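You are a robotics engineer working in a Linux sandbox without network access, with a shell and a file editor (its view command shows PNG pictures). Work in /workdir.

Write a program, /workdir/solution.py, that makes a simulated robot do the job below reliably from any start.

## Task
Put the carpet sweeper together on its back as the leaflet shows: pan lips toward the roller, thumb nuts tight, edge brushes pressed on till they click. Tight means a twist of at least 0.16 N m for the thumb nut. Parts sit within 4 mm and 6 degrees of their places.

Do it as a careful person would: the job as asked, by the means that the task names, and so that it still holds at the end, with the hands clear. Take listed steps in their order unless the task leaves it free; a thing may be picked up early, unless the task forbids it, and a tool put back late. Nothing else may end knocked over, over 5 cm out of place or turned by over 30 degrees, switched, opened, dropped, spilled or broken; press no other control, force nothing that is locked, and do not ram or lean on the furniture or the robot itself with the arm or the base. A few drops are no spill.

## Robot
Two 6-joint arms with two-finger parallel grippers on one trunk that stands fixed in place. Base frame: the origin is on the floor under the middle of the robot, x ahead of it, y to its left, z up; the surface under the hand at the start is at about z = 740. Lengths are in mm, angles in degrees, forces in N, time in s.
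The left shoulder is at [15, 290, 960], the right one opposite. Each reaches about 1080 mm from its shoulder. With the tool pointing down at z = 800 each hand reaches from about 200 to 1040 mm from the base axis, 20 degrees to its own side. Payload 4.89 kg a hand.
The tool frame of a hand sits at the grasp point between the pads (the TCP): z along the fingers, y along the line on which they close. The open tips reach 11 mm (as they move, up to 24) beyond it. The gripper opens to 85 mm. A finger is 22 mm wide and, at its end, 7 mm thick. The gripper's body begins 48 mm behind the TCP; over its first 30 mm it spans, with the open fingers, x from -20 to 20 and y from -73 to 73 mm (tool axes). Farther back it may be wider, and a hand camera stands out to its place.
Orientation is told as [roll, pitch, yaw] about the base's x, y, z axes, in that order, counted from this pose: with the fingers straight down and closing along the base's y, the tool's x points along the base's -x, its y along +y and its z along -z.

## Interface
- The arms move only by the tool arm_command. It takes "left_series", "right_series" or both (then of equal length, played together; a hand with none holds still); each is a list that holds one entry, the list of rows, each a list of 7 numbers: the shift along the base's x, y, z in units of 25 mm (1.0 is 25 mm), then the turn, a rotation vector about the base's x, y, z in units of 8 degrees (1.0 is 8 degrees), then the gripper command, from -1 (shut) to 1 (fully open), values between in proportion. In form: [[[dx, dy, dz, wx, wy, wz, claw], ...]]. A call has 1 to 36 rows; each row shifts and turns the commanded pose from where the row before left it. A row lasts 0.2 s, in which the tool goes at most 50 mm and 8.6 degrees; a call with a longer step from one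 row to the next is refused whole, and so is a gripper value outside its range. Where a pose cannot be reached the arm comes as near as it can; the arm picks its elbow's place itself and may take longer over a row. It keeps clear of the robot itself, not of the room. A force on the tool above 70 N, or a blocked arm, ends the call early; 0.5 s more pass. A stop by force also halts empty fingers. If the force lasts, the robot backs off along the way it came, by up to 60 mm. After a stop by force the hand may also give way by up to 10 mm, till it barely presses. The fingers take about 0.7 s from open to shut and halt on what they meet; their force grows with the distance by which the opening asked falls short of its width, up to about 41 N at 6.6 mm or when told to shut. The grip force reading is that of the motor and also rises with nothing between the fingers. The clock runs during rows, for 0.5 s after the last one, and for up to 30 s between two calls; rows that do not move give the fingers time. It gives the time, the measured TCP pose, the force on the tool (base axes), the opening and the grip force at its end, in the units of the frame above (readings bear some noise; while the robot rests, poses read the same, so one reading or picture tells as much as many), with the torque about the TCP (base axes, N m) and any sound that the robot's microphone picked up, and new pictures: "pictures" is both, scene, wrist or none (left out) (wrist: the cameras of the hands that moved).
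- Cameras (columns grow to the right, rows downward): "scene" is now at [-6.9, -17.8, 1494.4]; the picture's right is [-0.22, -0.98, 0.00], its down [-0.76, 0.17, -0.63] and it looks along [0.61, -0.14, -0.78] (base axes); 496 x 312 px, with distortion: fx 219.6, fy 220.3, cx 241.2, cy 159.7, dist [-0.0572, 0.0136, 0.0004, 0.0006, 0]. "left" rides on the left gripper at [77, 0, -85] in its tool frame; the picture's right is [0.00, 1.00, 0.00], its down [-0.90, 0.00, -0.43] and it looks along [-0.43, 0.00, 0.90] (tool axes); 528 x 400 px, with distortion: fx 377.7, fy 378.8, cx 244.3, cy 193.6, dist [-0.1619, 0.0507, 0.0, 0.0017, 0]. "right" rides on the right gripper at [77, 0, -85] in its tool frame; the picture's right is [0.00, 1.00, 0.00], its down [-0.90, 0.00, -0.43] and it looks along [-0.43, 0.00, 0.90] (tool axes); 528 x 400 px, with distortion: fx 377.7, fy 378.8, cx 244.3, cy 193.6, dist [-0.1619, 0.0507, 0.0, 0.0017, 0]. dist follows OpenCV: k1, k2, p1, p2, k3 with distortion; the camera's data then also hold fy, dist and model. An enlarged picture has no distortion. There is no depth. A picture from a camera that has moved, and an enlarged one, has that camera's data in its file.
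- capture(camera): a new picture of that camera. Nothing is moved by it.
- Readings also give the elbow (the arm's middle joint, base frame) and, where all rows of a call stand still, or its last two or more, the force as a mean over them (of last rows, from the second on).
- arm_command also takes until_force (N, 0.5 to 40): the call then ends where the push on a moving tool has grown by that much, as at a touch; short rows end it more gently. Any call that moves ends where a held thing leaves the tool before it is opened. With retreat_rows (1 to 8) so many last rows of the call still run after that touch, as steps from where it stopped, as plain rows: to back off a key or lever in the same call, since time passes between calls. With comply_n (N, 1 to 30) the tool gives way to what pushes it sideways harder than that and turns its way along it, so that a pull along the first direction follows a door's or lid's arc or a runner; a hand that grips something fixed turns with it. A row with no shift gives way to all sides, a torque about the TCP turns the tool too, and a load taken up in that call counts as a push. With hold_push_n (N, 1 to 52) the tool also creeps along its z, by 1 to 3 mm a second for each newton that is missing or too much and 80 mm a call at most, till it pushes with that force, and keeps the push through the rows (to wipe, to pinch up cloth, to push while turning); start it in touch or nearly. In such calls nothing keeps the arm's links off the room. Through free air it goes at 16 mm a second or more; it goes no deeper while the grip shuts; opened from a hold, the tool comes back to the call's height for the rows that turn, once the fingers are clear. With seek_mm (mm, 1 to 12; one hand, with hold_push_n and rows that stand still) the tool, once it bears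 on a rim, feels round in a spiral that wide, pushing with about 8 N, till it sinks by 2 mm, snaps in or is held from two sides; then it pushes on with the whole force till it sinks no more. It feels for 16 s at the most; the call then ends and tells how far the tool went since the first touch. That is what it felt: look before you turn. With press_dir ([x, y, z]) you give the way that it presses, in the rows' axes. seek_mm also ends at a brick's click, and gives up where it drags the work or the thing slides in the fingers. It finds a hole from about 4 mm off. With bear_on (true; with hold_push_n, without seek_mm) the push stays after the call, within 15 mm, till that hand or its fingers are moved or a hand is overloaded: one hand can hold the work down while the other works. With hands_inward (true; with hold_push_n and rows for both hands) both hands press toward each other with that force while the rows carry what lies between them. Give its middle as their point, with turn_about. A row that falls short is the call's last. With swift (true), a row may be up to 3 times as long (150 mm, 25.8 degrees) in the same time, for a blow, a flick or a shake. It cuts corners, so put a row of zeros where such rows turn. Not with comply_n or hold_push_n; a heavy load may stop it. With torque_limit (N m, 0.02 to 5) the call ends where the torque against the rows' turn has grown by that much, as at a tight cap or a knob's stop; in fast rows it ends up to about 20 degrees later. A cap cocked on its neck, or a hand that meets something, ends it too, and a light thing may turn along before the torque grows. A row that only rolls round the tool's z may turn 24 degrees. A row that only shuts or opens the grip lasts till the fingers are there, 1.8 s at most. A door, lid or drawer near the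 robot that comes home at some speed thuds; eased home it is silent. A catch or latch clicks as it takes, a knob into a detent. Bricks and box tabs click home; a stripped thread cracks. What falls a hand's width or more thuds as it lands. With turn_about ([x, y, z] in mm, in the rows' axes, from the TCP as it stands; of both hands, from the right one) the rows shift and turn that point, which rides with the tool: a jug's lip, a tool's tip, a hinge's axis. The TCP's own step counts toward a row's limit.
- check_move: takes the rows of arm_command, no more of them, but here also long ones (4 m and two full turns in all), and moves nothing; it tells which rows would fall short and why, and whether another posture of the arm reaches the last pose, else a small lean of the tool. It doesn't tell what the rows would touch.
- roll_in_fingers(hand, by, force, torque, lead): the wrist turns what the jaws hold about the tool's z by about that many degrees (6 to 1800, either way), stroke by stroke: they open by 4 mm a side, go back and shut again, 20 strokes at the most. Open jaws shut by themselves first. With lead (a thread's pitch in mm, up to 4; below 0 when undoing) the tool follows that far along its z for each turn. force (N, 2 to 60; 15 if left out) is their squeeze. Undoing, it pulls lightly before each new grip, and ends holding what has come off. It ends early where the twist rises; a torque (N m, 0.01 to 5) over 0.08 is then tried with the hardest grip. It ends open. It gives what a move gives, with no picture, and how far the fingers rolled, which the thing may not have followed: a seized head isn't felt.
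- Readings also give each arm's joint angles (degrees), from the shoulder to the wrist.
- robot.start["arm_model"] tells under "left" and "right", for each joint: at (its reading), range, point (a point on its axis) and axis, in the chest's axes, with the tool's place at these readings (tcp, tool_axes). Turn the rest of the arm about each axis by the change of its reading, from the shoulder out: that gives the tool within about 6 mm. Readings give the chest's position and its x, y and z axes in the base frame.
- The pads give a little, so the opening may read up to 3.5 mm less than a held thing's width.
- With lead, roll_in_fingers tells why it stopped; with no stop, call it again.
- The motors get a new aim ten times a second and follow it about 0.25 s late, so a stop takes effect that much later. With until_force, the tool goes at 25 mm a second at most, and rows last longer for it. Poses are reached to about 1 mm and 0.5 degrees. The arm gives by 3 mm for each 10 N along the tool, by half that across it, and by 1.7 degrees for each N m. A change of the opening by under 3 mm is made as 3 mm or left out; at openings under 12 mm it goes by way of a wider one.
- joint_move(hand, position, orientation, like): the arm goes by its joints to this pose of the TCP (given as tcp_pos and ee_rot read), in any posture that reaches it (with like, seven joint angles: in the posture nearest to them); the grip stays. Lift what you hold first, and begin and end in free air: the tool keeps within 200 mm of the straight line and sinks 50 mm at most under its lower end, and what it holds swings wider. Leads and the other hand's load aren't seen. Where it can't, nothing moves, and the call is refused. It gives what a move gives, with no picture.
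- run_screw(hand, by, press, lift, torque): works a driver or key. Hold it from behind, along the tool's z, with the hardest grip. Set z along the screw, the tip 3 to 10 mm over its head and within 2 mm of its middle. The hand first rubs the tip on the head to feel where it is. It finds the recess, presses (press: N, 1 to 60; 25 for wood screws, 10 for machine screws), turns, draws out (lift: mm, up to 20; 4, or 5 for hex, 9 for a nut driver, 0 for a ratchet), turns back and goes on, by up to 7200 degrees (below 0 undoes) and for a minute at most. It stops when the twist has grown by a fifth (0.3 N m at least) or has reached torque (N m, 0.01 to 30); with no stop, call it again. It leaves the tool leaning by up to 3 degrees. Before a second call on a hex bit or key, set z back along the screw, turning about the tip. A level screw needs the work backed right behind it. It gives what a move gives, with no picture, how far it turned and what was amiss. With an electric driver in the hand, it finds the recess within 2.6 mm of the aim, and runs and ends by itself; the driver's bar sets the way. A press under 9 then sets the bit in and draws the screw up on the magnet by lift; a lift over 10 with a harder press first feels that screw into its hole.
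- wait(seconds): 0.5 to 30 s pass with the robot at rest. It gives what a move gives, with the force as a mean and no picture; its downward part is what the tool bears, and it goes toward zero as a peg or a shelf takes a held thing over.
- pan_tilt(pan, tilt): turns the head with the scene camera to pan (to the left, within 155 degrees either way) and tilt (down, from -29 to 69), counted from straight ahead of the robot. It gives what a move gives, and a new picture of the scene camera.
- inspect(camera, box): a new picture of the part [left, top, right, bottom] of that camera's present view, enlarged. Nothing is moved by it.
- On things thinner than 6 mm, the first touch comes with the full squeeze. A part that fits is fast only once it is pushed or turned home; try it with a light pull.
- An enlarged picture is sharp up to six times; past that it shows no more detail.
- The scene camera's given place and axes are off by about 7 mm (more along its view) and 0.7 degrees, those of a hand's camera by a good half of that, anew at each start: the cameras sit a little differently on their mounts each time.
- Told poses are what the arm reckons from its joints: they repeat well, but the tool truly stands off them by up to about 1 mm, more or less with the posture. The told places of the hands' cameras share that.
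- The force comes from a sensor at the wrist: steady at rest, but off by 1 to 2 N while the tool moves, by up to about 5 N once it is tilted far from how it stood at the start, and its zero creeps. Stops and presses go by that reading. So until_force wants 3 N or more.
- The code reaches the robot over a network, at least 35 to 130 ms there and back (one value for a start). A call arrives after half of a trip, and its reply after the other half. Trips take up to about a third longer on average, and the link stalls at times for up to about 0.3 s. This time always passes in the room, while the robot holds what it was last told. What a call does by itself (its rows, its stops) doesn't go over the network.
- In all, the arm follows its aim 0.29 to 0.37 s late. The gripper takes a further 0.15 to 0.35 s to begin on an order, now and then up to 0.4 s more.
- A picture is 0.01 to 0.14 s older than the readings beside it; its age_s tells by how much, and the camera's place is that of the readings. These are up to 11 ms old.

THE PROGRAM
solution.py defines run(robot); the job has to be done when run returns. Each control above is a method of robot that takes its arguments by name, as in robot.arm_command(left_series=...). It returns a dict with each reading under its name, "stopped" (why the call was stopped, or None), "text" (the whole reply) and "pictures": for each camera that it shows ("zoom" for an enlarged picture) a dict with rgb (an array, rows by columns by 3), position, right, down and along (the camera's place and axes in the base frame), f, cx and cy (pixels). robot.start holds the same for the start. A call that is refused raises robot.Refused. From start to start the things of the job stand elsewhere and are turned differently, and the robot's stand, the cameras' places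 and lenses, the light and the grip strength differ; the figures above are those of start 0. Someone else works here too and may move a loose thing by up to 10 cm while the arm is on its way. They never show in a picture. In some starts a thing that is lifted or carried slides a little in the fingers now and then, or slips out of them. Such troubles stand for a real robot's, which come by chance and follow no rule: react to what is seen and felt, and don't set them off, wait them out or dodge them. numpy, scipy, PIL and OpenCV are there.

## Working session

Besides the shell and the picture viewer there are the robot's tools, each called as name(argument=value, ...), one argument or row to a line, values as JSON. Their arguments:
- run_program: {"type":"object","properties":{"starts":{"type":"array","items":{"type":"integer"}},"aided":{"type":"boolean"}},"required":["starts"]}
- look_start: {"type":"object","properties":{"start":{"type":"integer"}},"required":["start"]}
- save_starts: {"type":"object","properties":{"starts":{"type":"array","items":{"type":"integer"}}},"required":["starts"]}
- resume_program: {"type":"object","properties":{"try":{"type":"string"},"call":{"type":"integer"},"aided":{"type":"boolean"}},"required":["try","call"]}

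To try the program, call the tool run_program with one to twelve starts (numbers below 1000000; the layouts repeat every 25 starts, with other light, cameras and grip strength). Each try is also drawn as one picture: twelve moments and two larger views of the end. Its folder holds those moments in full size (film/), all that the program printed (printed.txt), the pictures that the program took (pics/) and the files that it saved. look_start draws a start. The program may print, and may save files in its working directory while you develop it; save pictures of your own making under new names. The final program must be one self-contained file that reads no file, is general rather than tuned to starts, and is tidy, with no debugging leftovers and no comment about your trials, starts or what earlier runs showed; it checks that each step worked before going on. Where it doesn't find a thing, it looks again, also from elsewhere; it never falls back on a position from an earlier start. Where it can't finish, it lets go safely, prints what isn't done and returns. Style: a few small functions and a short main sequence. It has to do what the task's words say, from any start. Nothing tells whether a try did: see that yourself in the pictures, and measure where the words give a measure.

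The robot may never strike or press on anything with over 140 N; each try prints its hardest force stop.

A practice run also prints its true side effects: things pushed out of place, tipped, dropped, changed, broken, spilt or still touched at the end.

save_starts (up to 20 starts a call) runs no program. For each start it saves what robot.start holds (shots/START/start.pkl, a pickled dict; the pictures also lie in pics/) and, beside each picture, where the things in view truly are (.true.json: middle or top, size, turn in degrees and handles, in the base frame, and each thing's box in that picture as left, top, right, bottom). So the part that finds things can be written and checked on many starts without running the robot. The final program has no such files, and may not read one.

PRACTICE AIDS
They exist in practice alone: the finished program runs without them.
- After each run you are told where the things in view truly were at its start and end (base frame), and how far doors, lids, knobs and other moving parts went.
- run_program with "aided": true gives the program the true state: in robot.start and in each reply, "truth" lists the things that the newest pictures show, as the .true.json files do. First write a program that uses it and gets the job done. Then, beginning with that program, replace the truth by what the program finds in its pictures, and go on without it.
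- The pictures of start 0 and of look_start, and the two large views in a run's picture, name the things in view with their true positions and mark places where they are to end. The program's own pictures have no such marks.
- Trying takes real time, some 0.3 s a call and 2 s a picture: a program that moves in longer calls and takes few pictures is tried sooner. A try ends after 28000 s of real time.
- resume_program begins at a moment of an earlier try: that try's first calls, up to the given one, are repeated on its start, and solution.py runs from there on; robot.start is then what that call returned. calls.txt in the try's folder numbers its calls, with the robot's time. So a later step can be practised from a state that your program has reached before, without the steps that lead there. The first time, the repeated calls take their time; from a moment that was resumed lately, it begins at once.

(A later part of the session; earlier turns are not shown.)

```bash
cd /workdir; cat dev/src/80*
```

```text
# ---------------------------------------------------------------- handling

SEARCH = np.vstack([ring(1.2 * step, 0, max(1, 6 * step)) for step in range(4)])
THREAD_PITCH, NUT_TORQUE = 0.8, 0.25


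def check_hold(hand, kind):
    if abs(hand.width() - kind.width) > min(5, kind.width / 2):
        raise Mishap(f"the {kind.name} is not between the fingers")


def take(bench, plan):
    hand, kind, target = plan.hand, plan.kind, plan.part @ plan.grasp
    hand.opening = kind.width + 12
    before = target @ pose(z=36)
    hand.travel(pose(z=max(0, 50 - before[2, 3])) @ before)
    if not ((tilt(target) < 8 or hand.feel(before)) and hand.feel(target)):
        bench.obstacles.append(apply(hand.pose(), np.vstack(finger_bodies(hand.opening)[:2])))
        raise Mishap("something is in the fingers' way")
    hand.grip(0)
    check_hold(hand, kind)


def let_go(hand, clearance=10):
    """Opens the jaws a little and draws the hand back along its fingers."""
    if hand.opening == 0 and hand.width() > 1.5:
        hand.grip(hand.width() + clearance)
    hand.move(hand.pose() @ pose(z=40), step=12)


def come_free(hand):
    """After a mishap: puts down whatever the hand still holds, and draws it clear."""
    with suppress(Mishap):
        if hand.opening == 0 and hand.grip(0) > 1.5:
            hand.feel(pose(z=TABLE - hand.pose()[2, 3]) @ hand.pose())
    with suppress(Mishap):
        if not hand.parked:
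            let_go(hand)


def pose_in_hand(hand, kind, held):
    """Where the part is in the hand by a picture, since it may have slid along the pads."""
    if kind in (WIPER, ROLLER, BRUSH):
        return held
    view = hand.zoom(apply(hand.pose() @ held, kind.box(8)))
    spin = pose(yaw=-numbers(held)[5]) if kind.round else np.eye(4)
    guess = hand.pose() @ held @ spin
    for _, placed in refine(kind, [view], [guess], np.minimum(kind.freedom, (4, 1, 3, 0.5, 4, 0.5))):
        return held @ spin @ pose(*numbers(inv(guess) @ placed) * [1, 0, 1, 0, 1, 0]) @ inv(spin)
    return held


def lower(hand, kind, seat, held, height):
    """Lowers the part from that height over a seat till it touches; gives how high it is then."""
    target = seat @ inv(held)
    hand.move(pose(z=height) @ target, step=10)
    hand.feel(pose(z=-1.5) @ target)
    check_hold(hand, kind)
    return (hand.pose() @ held)[2, 3] - seat[2, 3]


def ease_home(hand):
    """A strip that has caught with one end dips into the slot with the other: slides it till that meets the slot's end."""
    hand.feel(pose(z=-9) @ hand.pose(), force=10, step=2)
    start = pose(z=2.5) @ hand.pose()
    hand.move(start)
    for way in (1, -1):
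        if not hand.move(pose(y=10 * way) @ start, step=1.2, until_force=4):
            hand.feel(pose(0, -3.2 * way, -14) @ hand.pose(), force=10, step=2)
            return


def insert(hand, kind, seat, held):
    """Lowers the part into its seat, and feels around for it where it catches; True once it is in.

    A part with a hole is first set on its pin off centre, which tells just how low it hangs in the fingers.
    """
    height = kind.entry + 6
    if kind.round:
        beside = pose(*5.5 * hand.pose()[:3, 1]) @ seat
        error = np.clip(lower(hand, kind, beside, held, height + 3) - kind.entry, -4, 9)
        seat, height = pose(z=error) @ seat, kind.entry
    for offset in SEARCH:
        height = lower(hand, kind, pose(*offset) @ seat, held, height + 3)
        if height < kind.engaged:
            if kind is WIPER and height > 4:
                ease_home(hand)
            return True
    return False


def set_down(bench, kind, held):
    """Stands the part on a free spot of the board that both hands can reach."""
    hand, clutter, (grip, _) = bench.hand, bench.clutter(), upright(kind, inv(held))
    options = []
    for x, y, yaw in product(range(-195, 100, 25), range(-350, 351, 25), (0, 90, -90)):
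        spot = pose(x, y, BOARD + kind.size[2], yaw=yaw)
        room = clutter.query(kind.solid(spot)[::5], distance_upper_bound=50)[0].min()
        if room > 6 and np.all(ground(apply(spot, kind.box(15))) == BOARD):
            cost = 3 * max(0, 32 - room) + 0.03 * apart(spot, hand.pose()) + awkwardness(hand, spot @ grip)
            cost += crowding(clutter, spot @ grip, kind.width + 20)
            options.append((cost + sum(min(awkwardness(other, spot), 60) for other in bench.hands.values()), spot))
    for _, spot in sorted(options, key=first)[:40:8]:
        hand.travel(pose(z=45) @ spot @ grip)
        hand.feel(pose(z=-6) @ spot @ grip, force=4)
        if (hand.pose() @ held)[2, 3] < spot[2, 3] + 8:
            break
    bench.note(kind, hand.pose() @ held)
    let_go(hand)


def hand_over(bench, held, seat):
    """Passes a strip that was picked up by its edges to the other hand, which takes it by its faces."""
    giver, taker = sorted(bench.hands.values(), key=lambda hand: hand is not bench.hand)
    middle, roll = pose(-150, 0, 45), 45 * SIDES[giver.side]
    giver.travel(middle @ pose(roll=-roll) @ pose(*-held[:3, 3]))
    fingers = cKDTree(apply(giver.pose(), block(np.r_[-24:25:4], np.r_[-50:51:5], np.r_[-45:50:5])))
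    plan = plan_for([taker], fingers, WIPER, middle @ pose(roll=roll), seat)
    take(bench, plan)
    let_go(giver, FLAT_WIPER.clearance)
    bench.use(taker.side)
    return plan


def bring(bench, plan, seat):
    """Picks the part up and puts it in its seat (True), or down where it can be gripped better (False)."""
    hand = bench.use(plan.hand.side)
    take(bench, plan)
    hand.move(pose(z=45) @ hand.pose(), step=12)
    check_hold(hand, plan.kind)
    if plan.kind in (ROLLER, WIPER, WHEEL, COVER):
        bench.obstacles.append(plan.kind.solid(plan.part))
    if plan.kind is FLAT_WIPER:
        plan = hand_over(bench, inv(plan.grasp), seat)
    hand, kind, held = plan.hand, plan.kind, inv(plan.grasp)
    if plan.seat is not None:
        hand.travel(pose(z=kind.entry + 22) @ plan.seat @ plan.grasp)
        check_hold(hand, kind)
        held = pose_in_hand(hand, kind, held)
        if insert(hand, kind, plan.seat, held):
            let_go(hand, kind.clearance)
            return True
    set_down(bench, kind, held)
    return False


def touch(hand, x, y, top):
    """Sets the shut finger tips on what stands there; gives how far over that height they met it."""
    target = pose(x, y, top + tip_reach(0))
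    hand.opening = 0
    hand.travel(pose(z=20) @ target)
    hand.feel(pose(z=-7) @ target)
    return hand.pose()[2, 3] - target[2, 3]


def touch_cover(hand, side):
    return touch(hand, 0, 116 * side, 3)


def surround(hand, kind, placed):
    """Sets the open jaws round a part that stands on its pin."""
    target = placed @ pose(z=kind.grip_point[2] + tip_reach(kind.width) - 4)
    hand.opening = kind.width + kind.clearance
    hand.travel(pose(z=30) @ target)
    if not hand.feel(target):
        raise Mishap(f"the fingers do not go round the {kind.name}")
    return target


def screw_on(bench, nut, seat):
    """Runs the nut down its stud till it takes the full torque, and feels that it is down on the cover."""
    hand = min(bench.hands.values(), key=lambda hand: awkwardness(hand, seat) + 30 * (hand is not bench.hand))
    bench.use(hand.side)
    high = np.clip(nut[2, 3] - seat[2, 3], 1, 6)
    lowest = surround(hand, NUT, pose(*nut[:2, 3], seat[2, 3] + high))[2, 3] - high + 1
    for _ in range(5):
        if hand.roll(1800, force=15, torque=NUT_TORQUE, lead=THREAD_PITCH):
            let_go(hand)
            if abs(touch(hand, *seat[:2, 3], seat[2, 3] + NUT.size[2]) - touch_cover(hand, np.sign(seat[1, 3]))) < 1.3:
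                return
            break
        hand.move(pose(*nut[:2, 3], max(hand.pose()[2, 3], lowest)))
    raise Mishap("the nut is not tight on the cover")


def press(hand, lowest):
    """Pushes down harder and harder till there is a click or the hand sinks under that height, and lets go."""
    for force in range(20, 53, 8):
        if not hand.clicked and hand.pose()[2, 3] > lowest:
            hand.command([np.zeros(6)] * 5, hold_push_n=force)
    let_go(hand)


def press_on(bench, brush, seat):
    """One hand presses the brush down till it clicks; the other bears on the far cover, or the shell would tip.

    A grip softens the blow as the brush goes home, so the finger tips are only used where the grip slips.
    """
    holder, presser = sorted(bench.hands.values(), key=lambda hand: SIDES[hand.side] * seat[1, 3])
    touch_cover(holder, SIDES[holder.side])
    holder.command([np.zeros(6)] * 6, hold_push_n=20, bear_on=True)
    target = surround(presser, BRUSH, pose(*brush[:2, 3], seat[2, 3] + 6, yaw=-90 * SIDES[presser.side]))
    presser.grip(0)
    check_hold(presser, BRUSH)
    press(presser, target[2, 3] - 5)
    if not presser.clicked:
        touch(presser, *seat[:2, 3], seat[2, 3] + BRUSH.size[2])
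        press(presser, presser.pose()[2, 3] - 10)
    holder.command([np.zeros(6)] * 3, hold_push_n=2)
    let_go(holder)
    if not presser.clicked:
        raise Mishap("the brush did not click")


def secure(bench, kind, seat):
    """Sees that the part is in its seat, and fastens it if it needs that."""
    placed = seen_at(bench, kind, seat)
    if placed is None or not in_seat(kind, placed, seat):
        raise Mishap(f"the {kind.name} is not in its seat")
    if kind is NUT:
        screw_on(bench, placed, seat)
    elif kind is BRUSH and not any(hand.clicked for hand in bench.hands.values()):
        press_on(bench, placed, seat)
    bench.fitted[kind].append(seat)
    bench.obstacles.append(kind.solid(seat))


def fit_part(bench, kind, seat):
    for hand in bench.hands.values():
        hand.clicked = False
    for _ in range(12):
        try:
            plan = next_plan(bench, kind, seat)
            if plan is None or bring(bench, plan, seat):
                return secure(bench, kind, seat)
        except Mishap:
            if apart(bench.hand.pose(), seat) < 150 or kind is BRUSH:
                bench.note(kind, seat)
            for hand in bench.hands.values():
                come_free(hand)
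            with suppress(Mishap):
                bench.survey(POSTURES[kind])
    raise Failed(f"a {kind.name} could not be fitted")


# ---------------------------------------------------------------- the job

def assemble(bench):
    for side in ("right", "left"):
        calibrate(bench.use(side))
        balance_colours(bench.hand)
    bench.survey(LEAFLET)
    for kind in LEAFLET:
        for seat in kind.seats:
            fit_part(bench, kind, seat)
        for posture in POSTURES[kind]:
            bench.loose[posture].clear()


def run(robot):
    frame = find_shell(robot)
    if frame is None:
        print("Nothing is done: the sweeper's shell was not found.")
        return
    bench = Bench(robot, frame)
    try:
        assemble(bench)
        print("The sweeper is put together.")
    except (Failed, Mishap, robot.Refused) as trouble:
        missing = {kind.name: len(kind.seats) - len(bench.fitted[kind]) for kind in LEAFLET}
        print(f"Stopped, as {trouble}. Not fitted:", ", ".join(f"{count} x {name}" for name, count in missing.items() if count))
    for step, hand in product((come_free, Hand.park), bench.hands.values()):
        with suppress(Mishap, robot.Refused):
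            step(hand)
```

```bash
cd /workdir; cat dev/src/10* dev/src/30*
```

```text
"""Puts the carpet sweeper together, step by step as its leaflet shows.

Poses are 4 x 4 matrices in the shell's frame: the origin is in the middle of its upper rim, x points
to the wiper's side, y to the left and z up. Lengths are in mm, angles in degrees. A hand's pose is that
of its TCP: the fingers point along -z and close along y, and the camera sits on the -x side.
"""
from contextlib import suppress
from dataclasses import dataclass
from itertools import product
from operator import itemgetter

import cv2
import numpy as np
from numpy.linalg import inv, norm
from scipy.ndimage import map_coordinates
from scipy.optimize import least_squares
from scipy.spatial import cKDTree
from scipy.spatial.transform import Rotation

RIM_OVER_FLOOR = 793.0
BOARD, TABLE = -44.0, -53.0
TRAVEL_HEIGHT = 90.0
SIDES = {"left": 1, "right": -1}
first = itemgetter(0)


class Failed(Exception):
    """A step that cannot be finished."""


class Mishap(Exception):
    """Something went wrong with a step, and it has to be tried again."""


# ---------------------------------------------------------------- geometry

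def pose(x=0, y=0, z=0, roll=0, pitch=0, yaw=0):
    matrix = np.eye(4)
    matrix[:3, :3] = Rotation.from_euler("xyz", [roll, pitch, yaw], degrees=True).as_matrix()
    matrix[:3, 3] = x, y, z
    return matrix


def numbers(matrix):
    """The six numbers of a pose."""
    return np.r_[matrix[:3, 3], Rotation.from_matrix(matrix[:3, :3]).as_euler("xyz", degrees=True)]


def apply(matrix, points):
    return np.asarray(points, float) @ matrix[:3, :3].T + matrix[:3, 3]


def unit(vectors):
    return vectors / np.maximum(norm(vectors, axis=-1, keepdims=True), 1e-9)


def wrap(angle, period=360):
    return (angle + period / 2) % period - period / 2


def bearing(vector):
    return np.degrees(np.arctan2(vector[1], vector[0]))


def tilt(placed):
    return np.degrees(np.arccos(np.clip(placed[2, 2], -1, 1)))


def apart(one, other):
    """Distance between two poses as seen from above."""
    return norm(one[:2, 3] - other[:2, 3])


def block(xs, ys, zs):
    return np.array(list(product(xs, ys, zs)), float)


def ring(radius, height, count=32):
    turn = np.linspace(0, 2 * np.pi, count, endpoint=False)
    return np.c_[radius * np.cos(turn), radius * np.sin(turn), np.full(count, float(height))]


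def lathe(*profile):
    """Corners of a round body about z, from (radius, height) pairs."""
    return np.vstack([ring(radius, height) for radius, height in profile])


def loop(corners):
    return np.stack([corners, np.roll(corners, -1, 0)], 1)


def rectangle(x0, x1, y0, y1, z):
    return loop(np.array([[x0, y0, z], [x1, y0, z], [x1, y1, z], [x0, y1, z]], float))


def mirrored(segments):
    return np.vstack([np.array(segments, float) * [sx, sy, 1] for sx, sy in product((1, -1), repeat=2)])


def dots(segments, spacing):
    """Points spread evenly along segments, each with its segment's direction."""
    along = segments[:, 1] - segments[:, 0]
    ends = np.r_[0, np.cumsum(norm(along, axis=1))]
    at = np.arange(spacing / 2, ends[-1], spacing)
    which = np.searchsorted(ends, at) - 1
    direction = unit(along[which])
    return segments[which, 0] + direction * (at - ends[which])[:, None], direction


def tip_reach(opening):
    """How far the finger tips stand out past the TCP; they swing on 57.5 mm links."""
    return np.sqrt(57.5 ** 2 - (opening / 2 - 5.5) ** 2) - 33


# ---------------------------------------------------------------- hands

class Hand:
    """One arm with its gripper and camera. Each keeps its own idea of where the shell is."""

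    def __init__(self, robot, side, frame):
        self.robot, self.side, self.frame = robot, side, frame
        self.reply = robot.start
        self.mount, self.wood = np.eye(4), WOOD
        self.opening = 85.0
        self.aim = self.measured()
        self.parked = self.clicked = False

    def read(self, name):
        return np.array(self.reply[f"{self.side}_{name}"], float)

    def measured(self):
        """The six numbers of its pose in the base frame, with the yaw counted the way that the wrist has turned."""
        (roll, pitch, yaw), joints = self.read("ee_rot"), self.read("joint angles")
        turned = SIDES[self.side] * (joints[-1] - joints[0])
        return np.r_[self.read("tcp_pos"), roll, pitch, turned + wrap(yaw - turned)]

    def pose(self):
        return inv(self.frame) @ pose(*self.measured())

    def width(self):
        return float(self.read("grip_width"))

    def base(self):
        return np.add(self.robot.start["arm_model"][self.side]["point"][0], self.robot.start["chest position"])

    def forearm_end(self, target):
        """How far out and up from the arm's base the forearm ends, with the hand in this pose."""
        placed = self.frame @ target
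        wrist = apply(placed, [0, 0, 242]) - self.base()
        outward = np.array([*unit(wrist[:2]), 0])
        lean = np.arctan2(-placed[:3, 2] @ outward, placed[2, 2])
        radial = np.sqrt(max(wrist[:2] @ wrist[:2] - 133 ** 2, 0))
        return radial - 100 * np.cos(lean), wrist[2] - 100 * np.sin(lean)

    def slack(self, target):
        """How much farther the arm could stretch than this pose needs."""
        return 817 - np.hypot(*self.forearm_end(target))

    def room(self, target):
        """How much nearer to the base of either arm the hand could come than this pose needs."""
        across = apply(self.frame @ target, [0, 0, 242]) - self.base() * [1, -1, 1]
        return min(self.forearm_end(target)[0] - 140 - 0.6 * tilt(target), norm(across[:2]) - 330)

    def command(self, rows, **options):
        """Runs rows of steps; True if a touch or the end of the arm's reach cut them short."""
        claw = float(np.clip(self.opening / 42.5 - 1, -1, 1))
        series = [[*map(float, row), claw] for row in rows]
        self.reply = self.robot.arm_command(**{f"{self.side}_series": [series]}, **options)
        self.clicked |= any(sound in self.reply["text"] for sound in ("snap", "click"))
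        stopped, short = self.reply["stopped"], "out of reach" in self.reply["text"]
        if stopped or short or "hold_push_n" in options:
            self.aim = self.measured()
        if stopped and (not options or "left the tool" in stopped):
            raise Mishap(stopped)
        return bool(stopped) or short

    def move(self, *targets, step=45.0, **options):
        """Goes through the poses in straight lines; False if it was cut short."""
        self.parked = False
        way = [self.aim]
        for target in targets:
            goal = numbers(self.frame @ target)
            change = goal - way[-1]
            count = int(np.ceil(max(norm(change[:3]) / step, norm(change[3:]) / 8, 1)))
            way.extend(np.linspace(way[-1], goal, count + 1)[1:])
        way = np.array(way)
        turns = Rotation.from_euler("xyz", way[:, 3:], degrees=True)
        rows = np.c_[np.diff(way[:, :3], axis=0) / 25, (turns[1:] * turns[:-1].inv()).as_rotvec(degrees=True) / 8]
        for row in range(0, len(rows), 36):
            if self.command(rows[row:row + 36], **options):
                return False
        self.aim = way[-1]
        if not options:
            self.aim = self.aim + 0.3 * np.clip(self.measured() - self.aim, -2, 2)
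        return True

    def route(self, target):
        """The way to a pose over the top of everything, and round the leaflet that stands behind the shell."""
        here = self.pose()
        height = max(TRAVEL_HEIGHT, min(here[2, 3], target[2, 3]))
        way = [here.copy(), target.copy()]
        for point in way:
            point[2, 3] = max(point[2, 3], height)
        if norm(here[:2, 3] - target[:2, 3]) > 120:
            way[1:1] = [pose(70 - point[0, 3]) @ point for point in way if point[0, 3] > 100]
        return *way, target

    def travel(self, target):
        if not self.move(*self.route(target)) and norm(self.pose()[:3, 3] - target[:3, 3]) > 12:
            raise Mishap("the arm does not reach")

    def feel(self, target, force=5, step=4):
        """Goes straight to a pose, gently; False if something is in the way."""
        for _ in range(5):
            before = self.pose()
            if self.move(target, step=step, until_force=force) or norm(self.pose()[:3, 3] - target[:3, 3]) < 2.5:
                return True
            if norm(self.pose()[:3, 3] - before[:3, 3]) < 1:
                break
        return False

    def visit(self, stand):
        """Goes to a place to look from, or as near as the arm reaches."""
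        homeward = unit((apply(inv(self.frame), self.base()) - stand[:3, 3]) * [1, 1, 0])
        self.opening = 85
        too_far, too_near = max(0, 20 - self.slack(stand)), max(0, 120 - self.forearm_end(stand)[0])
        self.move(*self.route(pose(*homeward * (1.15 * too_far - too_near)) @ stand))

    def grip(self, opening):
        self.opening = opening
        self.command([np.zeros(6)])
        return self.width()

    def roll(self, degrees, **options):
        """Turns what is between the jaws; True if the torque asked for stopped it."""
        self.reply = self.robot.roll_in_fingers(hand=self.side, by=degrees, **options)
        self.aim, self.opening = self.measured(), self.width()
        return "torque asked" in (self.reply["stopped"] or "")

    def park(self):
        if not self.parked:
            self.opening = 85
            self.travel(inv(self.frame) @ pose(340, 600 * SIDES[self.side], 1030))
            self.parked = True

    def view(self, picture):
        view = View(picture, self.frame, self.mount, self.wood)
        for body in finger_bodies(self.width()):
            view.fill(view.clear, apply(self.pose(), body), 0)
        return view

    def look(self):
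        return self.view(self.robot.capture(camera=self.side)["pictures"][self.side])

    def zoom(self, points):
        """An enlarged picture that takes in these points."""
        lens = self.robot.start["pictures"][self.side]
        whole = View(lens, np.eye(4))
        camera = inv(pose(*np.r_[self.robot.start[f"{self.side}_tcp_pos"], self.robot.start[f"{self.side}_ee_rot"]]))
        pixels = whole.pixels(apply(inv(self.pose() @ camera @ whole.told @ self.mount), points))
        low, high = pixels.min(0), pixels.max(0)
        half = whole.size / 2 * np.clip(np.max((high - low) / whole.size), 0.2, 0.98)
        middle = np.clip((low + high) / 2, half, whole.size - half)
        box = [int(value) for value in (*(middle - half), *(middle + half))]
        return self.view(self.robot.inspect(camera=self.side, box=box)["pictures"]["zoom"])
```

```bash
cd /workdir; cat dev/src/50*
```

```text
# ---------------------------------------------------------------- the parts

@dataclass(eq=False)
class Kind:
    """A kind of part. Its own frame has its middle as the origin, and the jaws close on it along y."""
    name: str
    size: tuple             # half of its length, width and height, with the holder that it comes in
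    faces: list             # (colour, corners of a convex body); the first is the mark by which it is found
    bodies: list            # convex bodies whose outlines show as edges
    rests: list             # (height of its middle over the ground, tilt) for each way in which it may lie
    freedom: tuple          # how far it may be from such a rest, in the six numbers of a pose
    grip_point: tuple
    width: float            # between the pads
    clearance: float        # by how much the jaws open to let go
    seats: list = ()
    entry: float = 0        # this far over its seat it may first meet the shell
    engaged: float = 0      # this far over its seat it is safely in
    evidence: float = 0.4   # share of its edges that has to show
    tolerance: float = 2.3  # mm by which a patch may differ from the mark
    screen: np.ndarray = None   # corners of bristles, which hide the bodies' edges
    stance: float = 0       # its tilt when it stands as it should
    lean: float = 24        # how far the hand may lean at its seat
    shifts: tuple = (0,)    # how far along x from the grip point it may be taken

    def __post_init__(self):
        self.colour, self.mark = self.faces[0]
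        self.round = self.freedom[5] < 1

    def box(self, margin):
        return block(*((-half - margin, half + margin) for half in self.size))

    def solid(self, placed):
        """Points that fill the room which it takes up."""
        return apply(placed, block(*(np.linspace(-half, half, int(half / 3) + 2) for half in self.size)))


def along(axis, body):
    """A round body, turned from the z axis onto the x (0) or y (1) axis."""
    return np.roll(body, axis + 1, 1)


def plate(x, y, z):
    return block((-x, x), (-y, y), np.atleast_1d(z))


LIP = block((-75.5, 75.5), (17.3, 28), (20.2,))
PAN = Kind(
    "dust pan", (79, 28, 20), [(black, LIP), (pale, block((-75, 75), (-25, 15), (20,)))], [LIP, plate(78.7, 27.7, 19.7)],
    rests=[(20, 0)], freedom=(20, 20, 5, 6, 6, 10), grip_point=(0, 0, 8), width=56, clearance=8,
    seats=[pose(61.2, 0, -20, yaw=90), pose(-61.2, 0, -20, yaw=-90)], entry=40, engaged=12)
CORE = along(0, lathe((9, -78), (9, 78)))
ROLLER = Kind(
    "brush roller", (112, 25, 25), [(yellow, CORE)],
    [CORE, *(along(0, lathe((8.4, 97.3 * end), (8.4, 109.2 * end))) for end in (1, -1))],
    rests=[(29, 0)], freedom=(20, 20, 5, 0.01, 3, 10), grip_point=(0, 0, 0), width=50, clearance=4,
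    seats=[pose(0, 0, -10, yaw=90)], entry=22, engaged=12.5, evidence=0.3, tolerance=3.2,
    screen=along(0, lathe((25, -62), (25, 62))), shifts=(0, -30, 30))
WIPER = Kind(
    "wiper strip", (64, 9, 16), [(orange, plate(60, 1.5, (-2, 16)))], [plate(60, 1.5, 16)],
    rests=[(18, 0)], freedom=(20, 20, 3, 3, 2, 10), grip_point=(0, 0, 8), width=3, clearance=11,
    seats=[pose(95.2, 0, -2, yaw=90)], entry=18, engaged=12, evidence=0.5, shifts=(0, -25, 25, -45, 45))
STRIP = plate(60, 16, (-1.5, 1.5))
FLAT_WIPER = Kind(
    "wiper strip lying flat", (60, 16, 1.5), [(orange, STRIP)], [STRIP],
    rests=[(2, 0)], freedom=(20, 20, 3, 4, 2, 10), grip_point=(-40, 0, 0), width=32, clearance=12, shifts=(0, -12, 20, 40))
TYRE, TREAD = lathe((24.6, -6), (25.8, -4.8), (25.8, 4.8), (24.6, 6)), along(1, lathe((25, -5.3), (25, 5.3)))
HUBS = [lathe((6.7, 6 * end), (6.7, 15.4 * end), (4, 18.1 * end)) for end in (1, -1)]
WHEEL = Kind(
    "wheel", (26, 26, 28), [(black, TREAD[TREAD[:, 2] > 4])], [along(1, body) for body in (TYRE, *HUBS)],
    rests=[(30, 0)], freedom=(20, 20, 4, 4, 0.01, 10), grip_point=(0, 0, 14), width=12, clearance=9,
    seats=[pose(x, y, -10) for y in (-103, 103) for x in (36, -36)], entry=19, engaged=7, evidence=0.3, tolerance=1.4)
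FALLEN_WHEEL = Kind(
    "fallen wheel", (26, 26, 26), [(cream, ring(19.5, 6)), (black, TYRE[TYRE[:, 0] < -20])], [TYRE, ring(19.5, 6)],
    rests=[(19.5, 36), (26, 90)], freedom=(20, 20, 5, 15, 15, 0.01), grip_point=(0, 0, 0), width=51.5, clearance=14,
    tolerance=1.4, stance=90)
PLATE = plate(93, 22.35, (-1.5, 1.5))
COVER = Kind(
    "axle cover", (93, 30, 6), [(blue, PLATE)],
    [PLATE, *(plate(x, y, 1.5) + [middle * end, 0, 0] for middle, x, y in ((35.9, 26.6, 8.5), (84, 3.4, 3.4)) for end in (1, -1))],
    rests=[(9, 0)], freedom=(20, 20, 6, 4, 4, 10), grip_point=(-42, 0, -1), width=44.7, clearance=7,
    seats=[pose(0, y, 1.5) for y in (-103, 103)], entry=13, engaged=8.5, shifts=(0, -18, -36))
KNURL = lathe((10.6, -6), (11.3, -5), (11.3, 5), (10.6, 6))
NUT = Kind(
    "thumb nut", (11.5, 11.5, 6), [(brass, KNURL)], [KNURL, ring(10.6, 6), ring(2.75, 6)],
    rests=[(6, 0), (11, 33), (11.5, 90)], freedom=(20, 20, 3, 15, 15, 0.01), grip_point=(0, 0, 0.5), width=22.5, clearance=9,
    seats=[pose(x, y, 9) for y in (-103, 103) for x in (84, -84)], entry=9.3, engaged=7.3, evidence=0.5, tolerance=0.95,
    shifts=(0, -3.5, 3.5, -7, 7))
BRUSH = Kind(
    "edge brush", (14.5, 14.5, 14), [(green, lathe((11, -14), (11, 0), (14.3, 13.5)))], [],
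    rests=[(14, 0), (12.3, 81), (14, 180)], freedom=(20, 20, 3, 15, 15, 0.01), grip_point=(0, 0, -7), width=26, clearance=10,
    seats=[pose(x, y, 1.5, yaw=90) for x in (44, -44) for y in (-148, 148)], entry=11, engaged=6.5,
    screen=lathe((10, 0), (16, 14)), lean=0, shifts=(0, -3.5, 3.5, -7, 7))
LEAFLET = (PAN, ROLLER, WIPER, WHEEL, COVER, NUT, BRUSH)
POSTURES = {kind: [kind] for kind in LEAFLET} | {WIPER: [WIPER, FLAT_WIPER], WHEEL: [WHEEL, FALLEN_WHEEL]}


# ---------------------------------------------------------------- finding parts in pictures

def contours(mask):
    found, nesting = cv2.findContours(mask, cv2.RETR_CCOMP, cv2.CHAIN_APPROX_NONE)
    return [contour[:, 0] for i, contour in enumerate(found) if nesting[0, i, 3] < 0]


def halves(blob, shape, radius):
    """The two discs' worth of a patch in which two round parts may have run together."""
    area = cv2.fillPoly(np.zeros(shape, np.uint8), [blob], 1)
    depth = cv2.distanceTransform(area, cv2.DIST_L2, 5)
    for _ in range(2):
        disc = cv2.circle(np.zeros_like(area), cv2.minMaxLoc(depth)[3], round(radius), 1, -1)
        depth[disc > 0] = 0
        yield from contours(area & disc)


def blobs(view, kind):
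    """Outlines of the patches of the mark's colour that are not far too small for it."""
    scale = view.focal[0] / (view.camera[2, 3] - BOARD) * abs(view.camera[2, 2])
    mask = kind.colour(view).astype(np.uint8) * view.clear
    if kind.screen is not None:
        mask = cv2.morphologyEx(mask, cv2.MORPH_CLOSE, np.ones((int(5 * scale) | 1,) * 2, np.uint8))
    mask = cv2.morphologyEx(mask, cv2.MORPH_OPEN, np.ones((int(1.5 * scale) | 1,) * 2, np.uint8))
    found = [blob for grade in range(mask.max()) for blob in contours(np.uint8(mask > grade))]
    if kind.round:
        radius = norm(kind.mark, axis=1).max() * scale * 1.05
        found += [half for blob in found if 1.4 < cv2.minEnclosingCircle(blob)[1] / radius < 2.3
                  for half in halves(blob, mask.shape, radius)]
    return [blob for blob in found if cv2.contourArea(blob) > 100 * scale ** 2]


def fit_mark(kind, sightings, guess, freedom):
    """Fits the mark's outline to a patch in each view; gives how many mm are left amiss, and the pose.

    A seventh number lets the patches be a little wider or narrower all round, as their colour fades out.
    """
    targets, spread = [], np.r_[freedom, 0.5]
    for view, blob in sightings:
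        turns = np.radians(cv2.minAreaRect(blob)[2] + np.arange(0, 360, 15))
        ways = np.c_[np.cos(turns), np.sin(turns)]
        extents = blob @ ways.T
        whole = view.shows(blob[extents.argmax(0)] + 3 * ways, 1)
        targets.append((view, ways, extents.max(0) + 0.5, whole, norm(guess[:3, 3] - view.camera[:3, 3]) / view.focal[0]))

    def gaps(trial):
        corners = apply(guess @ pose(*trial[:6]), kind.mark)
        found = [(((view.project(corners) @ ways.T).max(0) - extent) * mm + trial[6], whole)
                 for view, ways, extent, whole, mm in targets]
        return np.concatenate([np.where(whole, gap, np.minimum(gap, 0) + 0.05 * gap) for gap, whole in found])

    best = least_squares(lambda trial: np.r_[gaps(trial), trial / spread], np.zeros(7), x_scale=spread, loss="soft_l1", max_nfev=12)
    return np.sqrt(np.mean(best.fun ** 2)), guess @ pose(*best.x[:6])


def outline_of(kind):
    def outline(view, placed):
        def contour(corners):
            seen = view.pixels(apply(placed, corners)).astype(np.float32)
            return cv2.convexHull(seen, returnPoints=False)[:, 0], seen

        spacing = 4 * norm(placed[:3, 3]) / view.focal[0]
        points, directions = dots(np.vstack([loop(body[contour(body)[0]]) for body in kind.bodies]), spacing)
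        if kind.screen is None:
            return points, directions
        order, seen = contour(kind.screen)
        free = np.array([cv2.pointPolygonTest(seen[order], pixel, False) < 0 for pixel in view.pixels(apply(placed, points))])
        return points[free], directions[free]
    return outline


def fit_outline(kind, views, guess, freedom):
    """Fits a part's edges near a guess; gives the share of them that were found there, and its pose."""
    scale = np.mean([view.focal[0] / norm(guess[:3, 3] - view.camera[:3, 3]) for view in views])
    best, share = fit_edges(views, lambda trial: [inv(view.camera) @ guess @ pose(*trial) for view in views],
                            outline_of(kind), np.zeros(6), freedom, np.maximum(np.array([2.5, 2.5, 1.3, 0.8]) * scale, 2))
    return share, guess @ pose(*best)


def guesses(kind, view, blob):
    """The poses that a patch suggests; none if its size or its place is wrong."""
    middle, extent = kind.mark.mean(0), np.ptp(kind.mark, axis=0)
    for (height, tilt), level in product(kind.rests, (0, BOARD, TABLE)):
        centre, sides, yaw = cv2.minAreaRect(view.on_level(blob, level + height + middle[2])[:, :2].astype(np.float32))
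        if (on_table(centre) and level in ground(ring(6, 0, 4)[:, :2] + centre)
                and 0.7 < max(sides) / extent.max() < 2 and min(sides) < 2 * np.median(extent) + 10):
            yaw += 90 * (sides[1] > sides[0])
            for turn in range(0, 360, 60) if tilt % 180 else (0, 180) if kind is PAN else (0,):
                yield pose(*centre, level + height, pitch=tilt, yaw=yaw + turn) @ pose(*-middle[:2])


def on_table(place):
    return -270 < place[0] < (175 if -190 < place[1] < 225 else 330) and abs(place[1]) < 520


def coverage(view, colour, corners):
    """How much of a body shows in that colour."""
    area = np.zeros_like(view.clear)
    view.fill(area, corners, 1)
    whole = cv2.contourArea(cv2.convexHull(view.project(corners).astype(np.float32)))
    return ((colour(view) > 0) * view.clear * area).sum() / max(area.sum(), whole, 1)


def plausible(kind, views, placed):
    """Whether such a part could lie there, and its colours show there."""
    return (TABLE - 3 < placed[2, 3] < 50 and on_table(placed[:2, 3])
            and any(all(coverage(view, colour, apply(placed, corners)) > 0.45 for colour, corners in kind.faces) for view in views))


def nearest_patches(kind, views, patches, placed):
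    sightings = []
    for view, some in zip(views, patches):
        pixel = view.project(apply(placed, kind.mark.mean(0)))
        sightings += [(view, blob) for blob in sorted(some, key=lambda blob: norm(blob.mean(0) - pixel))[:1]]
    return sightings


def find_parts(kind, views, near=None):
    """(mm amiss, pose) for each way in which the views may show a part of this kind, the best match first."""
    patches = [blobs(view, kind) for view in views]
    found = []
    for blob in patches[0]:
        found += [fit_mark(kind, [(views[0], blob)] + nearest_patches(kind, views[1:], patches[1:], start), start, kind.freedom)
                  for start in guesses(kind, views[0], blob) if near is None or apart(start, near) < 45]
    return sorted(((amiss, placed) for amiss, placed in found if amiss < kind.tolerance and plausible(kind, views[:1], placed)), key=first)


def nudged(kind, views, guess, shifts):
    """The guess, moved by the one of these shifts that lays its outline best on the pictures' edges."""
    poses = guess @ shifts
    return poses[np.argmax(sum(edge_scores(view, outline_of(kind)(view, inv(view.camera) @ guess), poses) for view in views))]


def refine(kind, views, guesses, freedom):
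    """(misfit, exact pose) for each of the guesses near which the views show such a part."""
    if kind.bodies:
        fits = [fit_outline(kind, views, guess, freedom) for guess in guesses]
        return [(1 - share, placed) for share, placed in fits if share > kind.evidence]
    patches = [blobs(view, kind) for view in views]
    fits = [fit_mark(kind, nearest_patches(kind, views, patches, guess), guess, freedom) for guess in guesses if all(patches)]
    return [(amiss, placed) for amiss, placed in fits if amiss < kind.tolerance]


def bristly(views, placed):
    """Whether the upper end of a standing brush is speckled, as the bristles are and the hub is not."""
    points = lathe((6, 0), (8, 0)) + apply(placed, [0, 0, BRUSH.size[2] * np.sign(placed[2, 2])])
    return np.mean([np.median(abs(np.diff(view.lightness[view.index(view.project(points))]))) for view in views]) > 0.11


NUDGES = np.array([pose(x, y, z, yaw=yaw) for x, y, z, yaw in product(np.arange(-9, 10, 1.5), np.arange(-4.5, 5, 1.5), (-3, 0, 3), (-1.5, 0, 1.5))])


def recognise(kind, views, rough):
    """(misfit, exact pose) for each way in which these close views show such a part about there."""
    found = [placed for _, placed in find_parts(kind, views, near=rough)]
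    if not found and kind.bodies:
        found = [placed for view in views for _, placed in find_parts(kind, [view], near=rough)]
        found = [nudged(kind, views, placed, NUDGES) for placed in found or [rough]]
    if kind is NUT:
        found = [placed @ pose(roll=180 * (tilt(placed) > 90)) for placed in found]
    if kind is BRUSH:
        found = [placed for placed in found if abs(placed[2, 2]) < 0.8 or bristly(views, placed) == (placed[2, 2] > 0)]
    return [(misfit, placed) for misfit, placed in refine(kind, views, found, kind.freedom) if plausible(kind, views, placed)]
```

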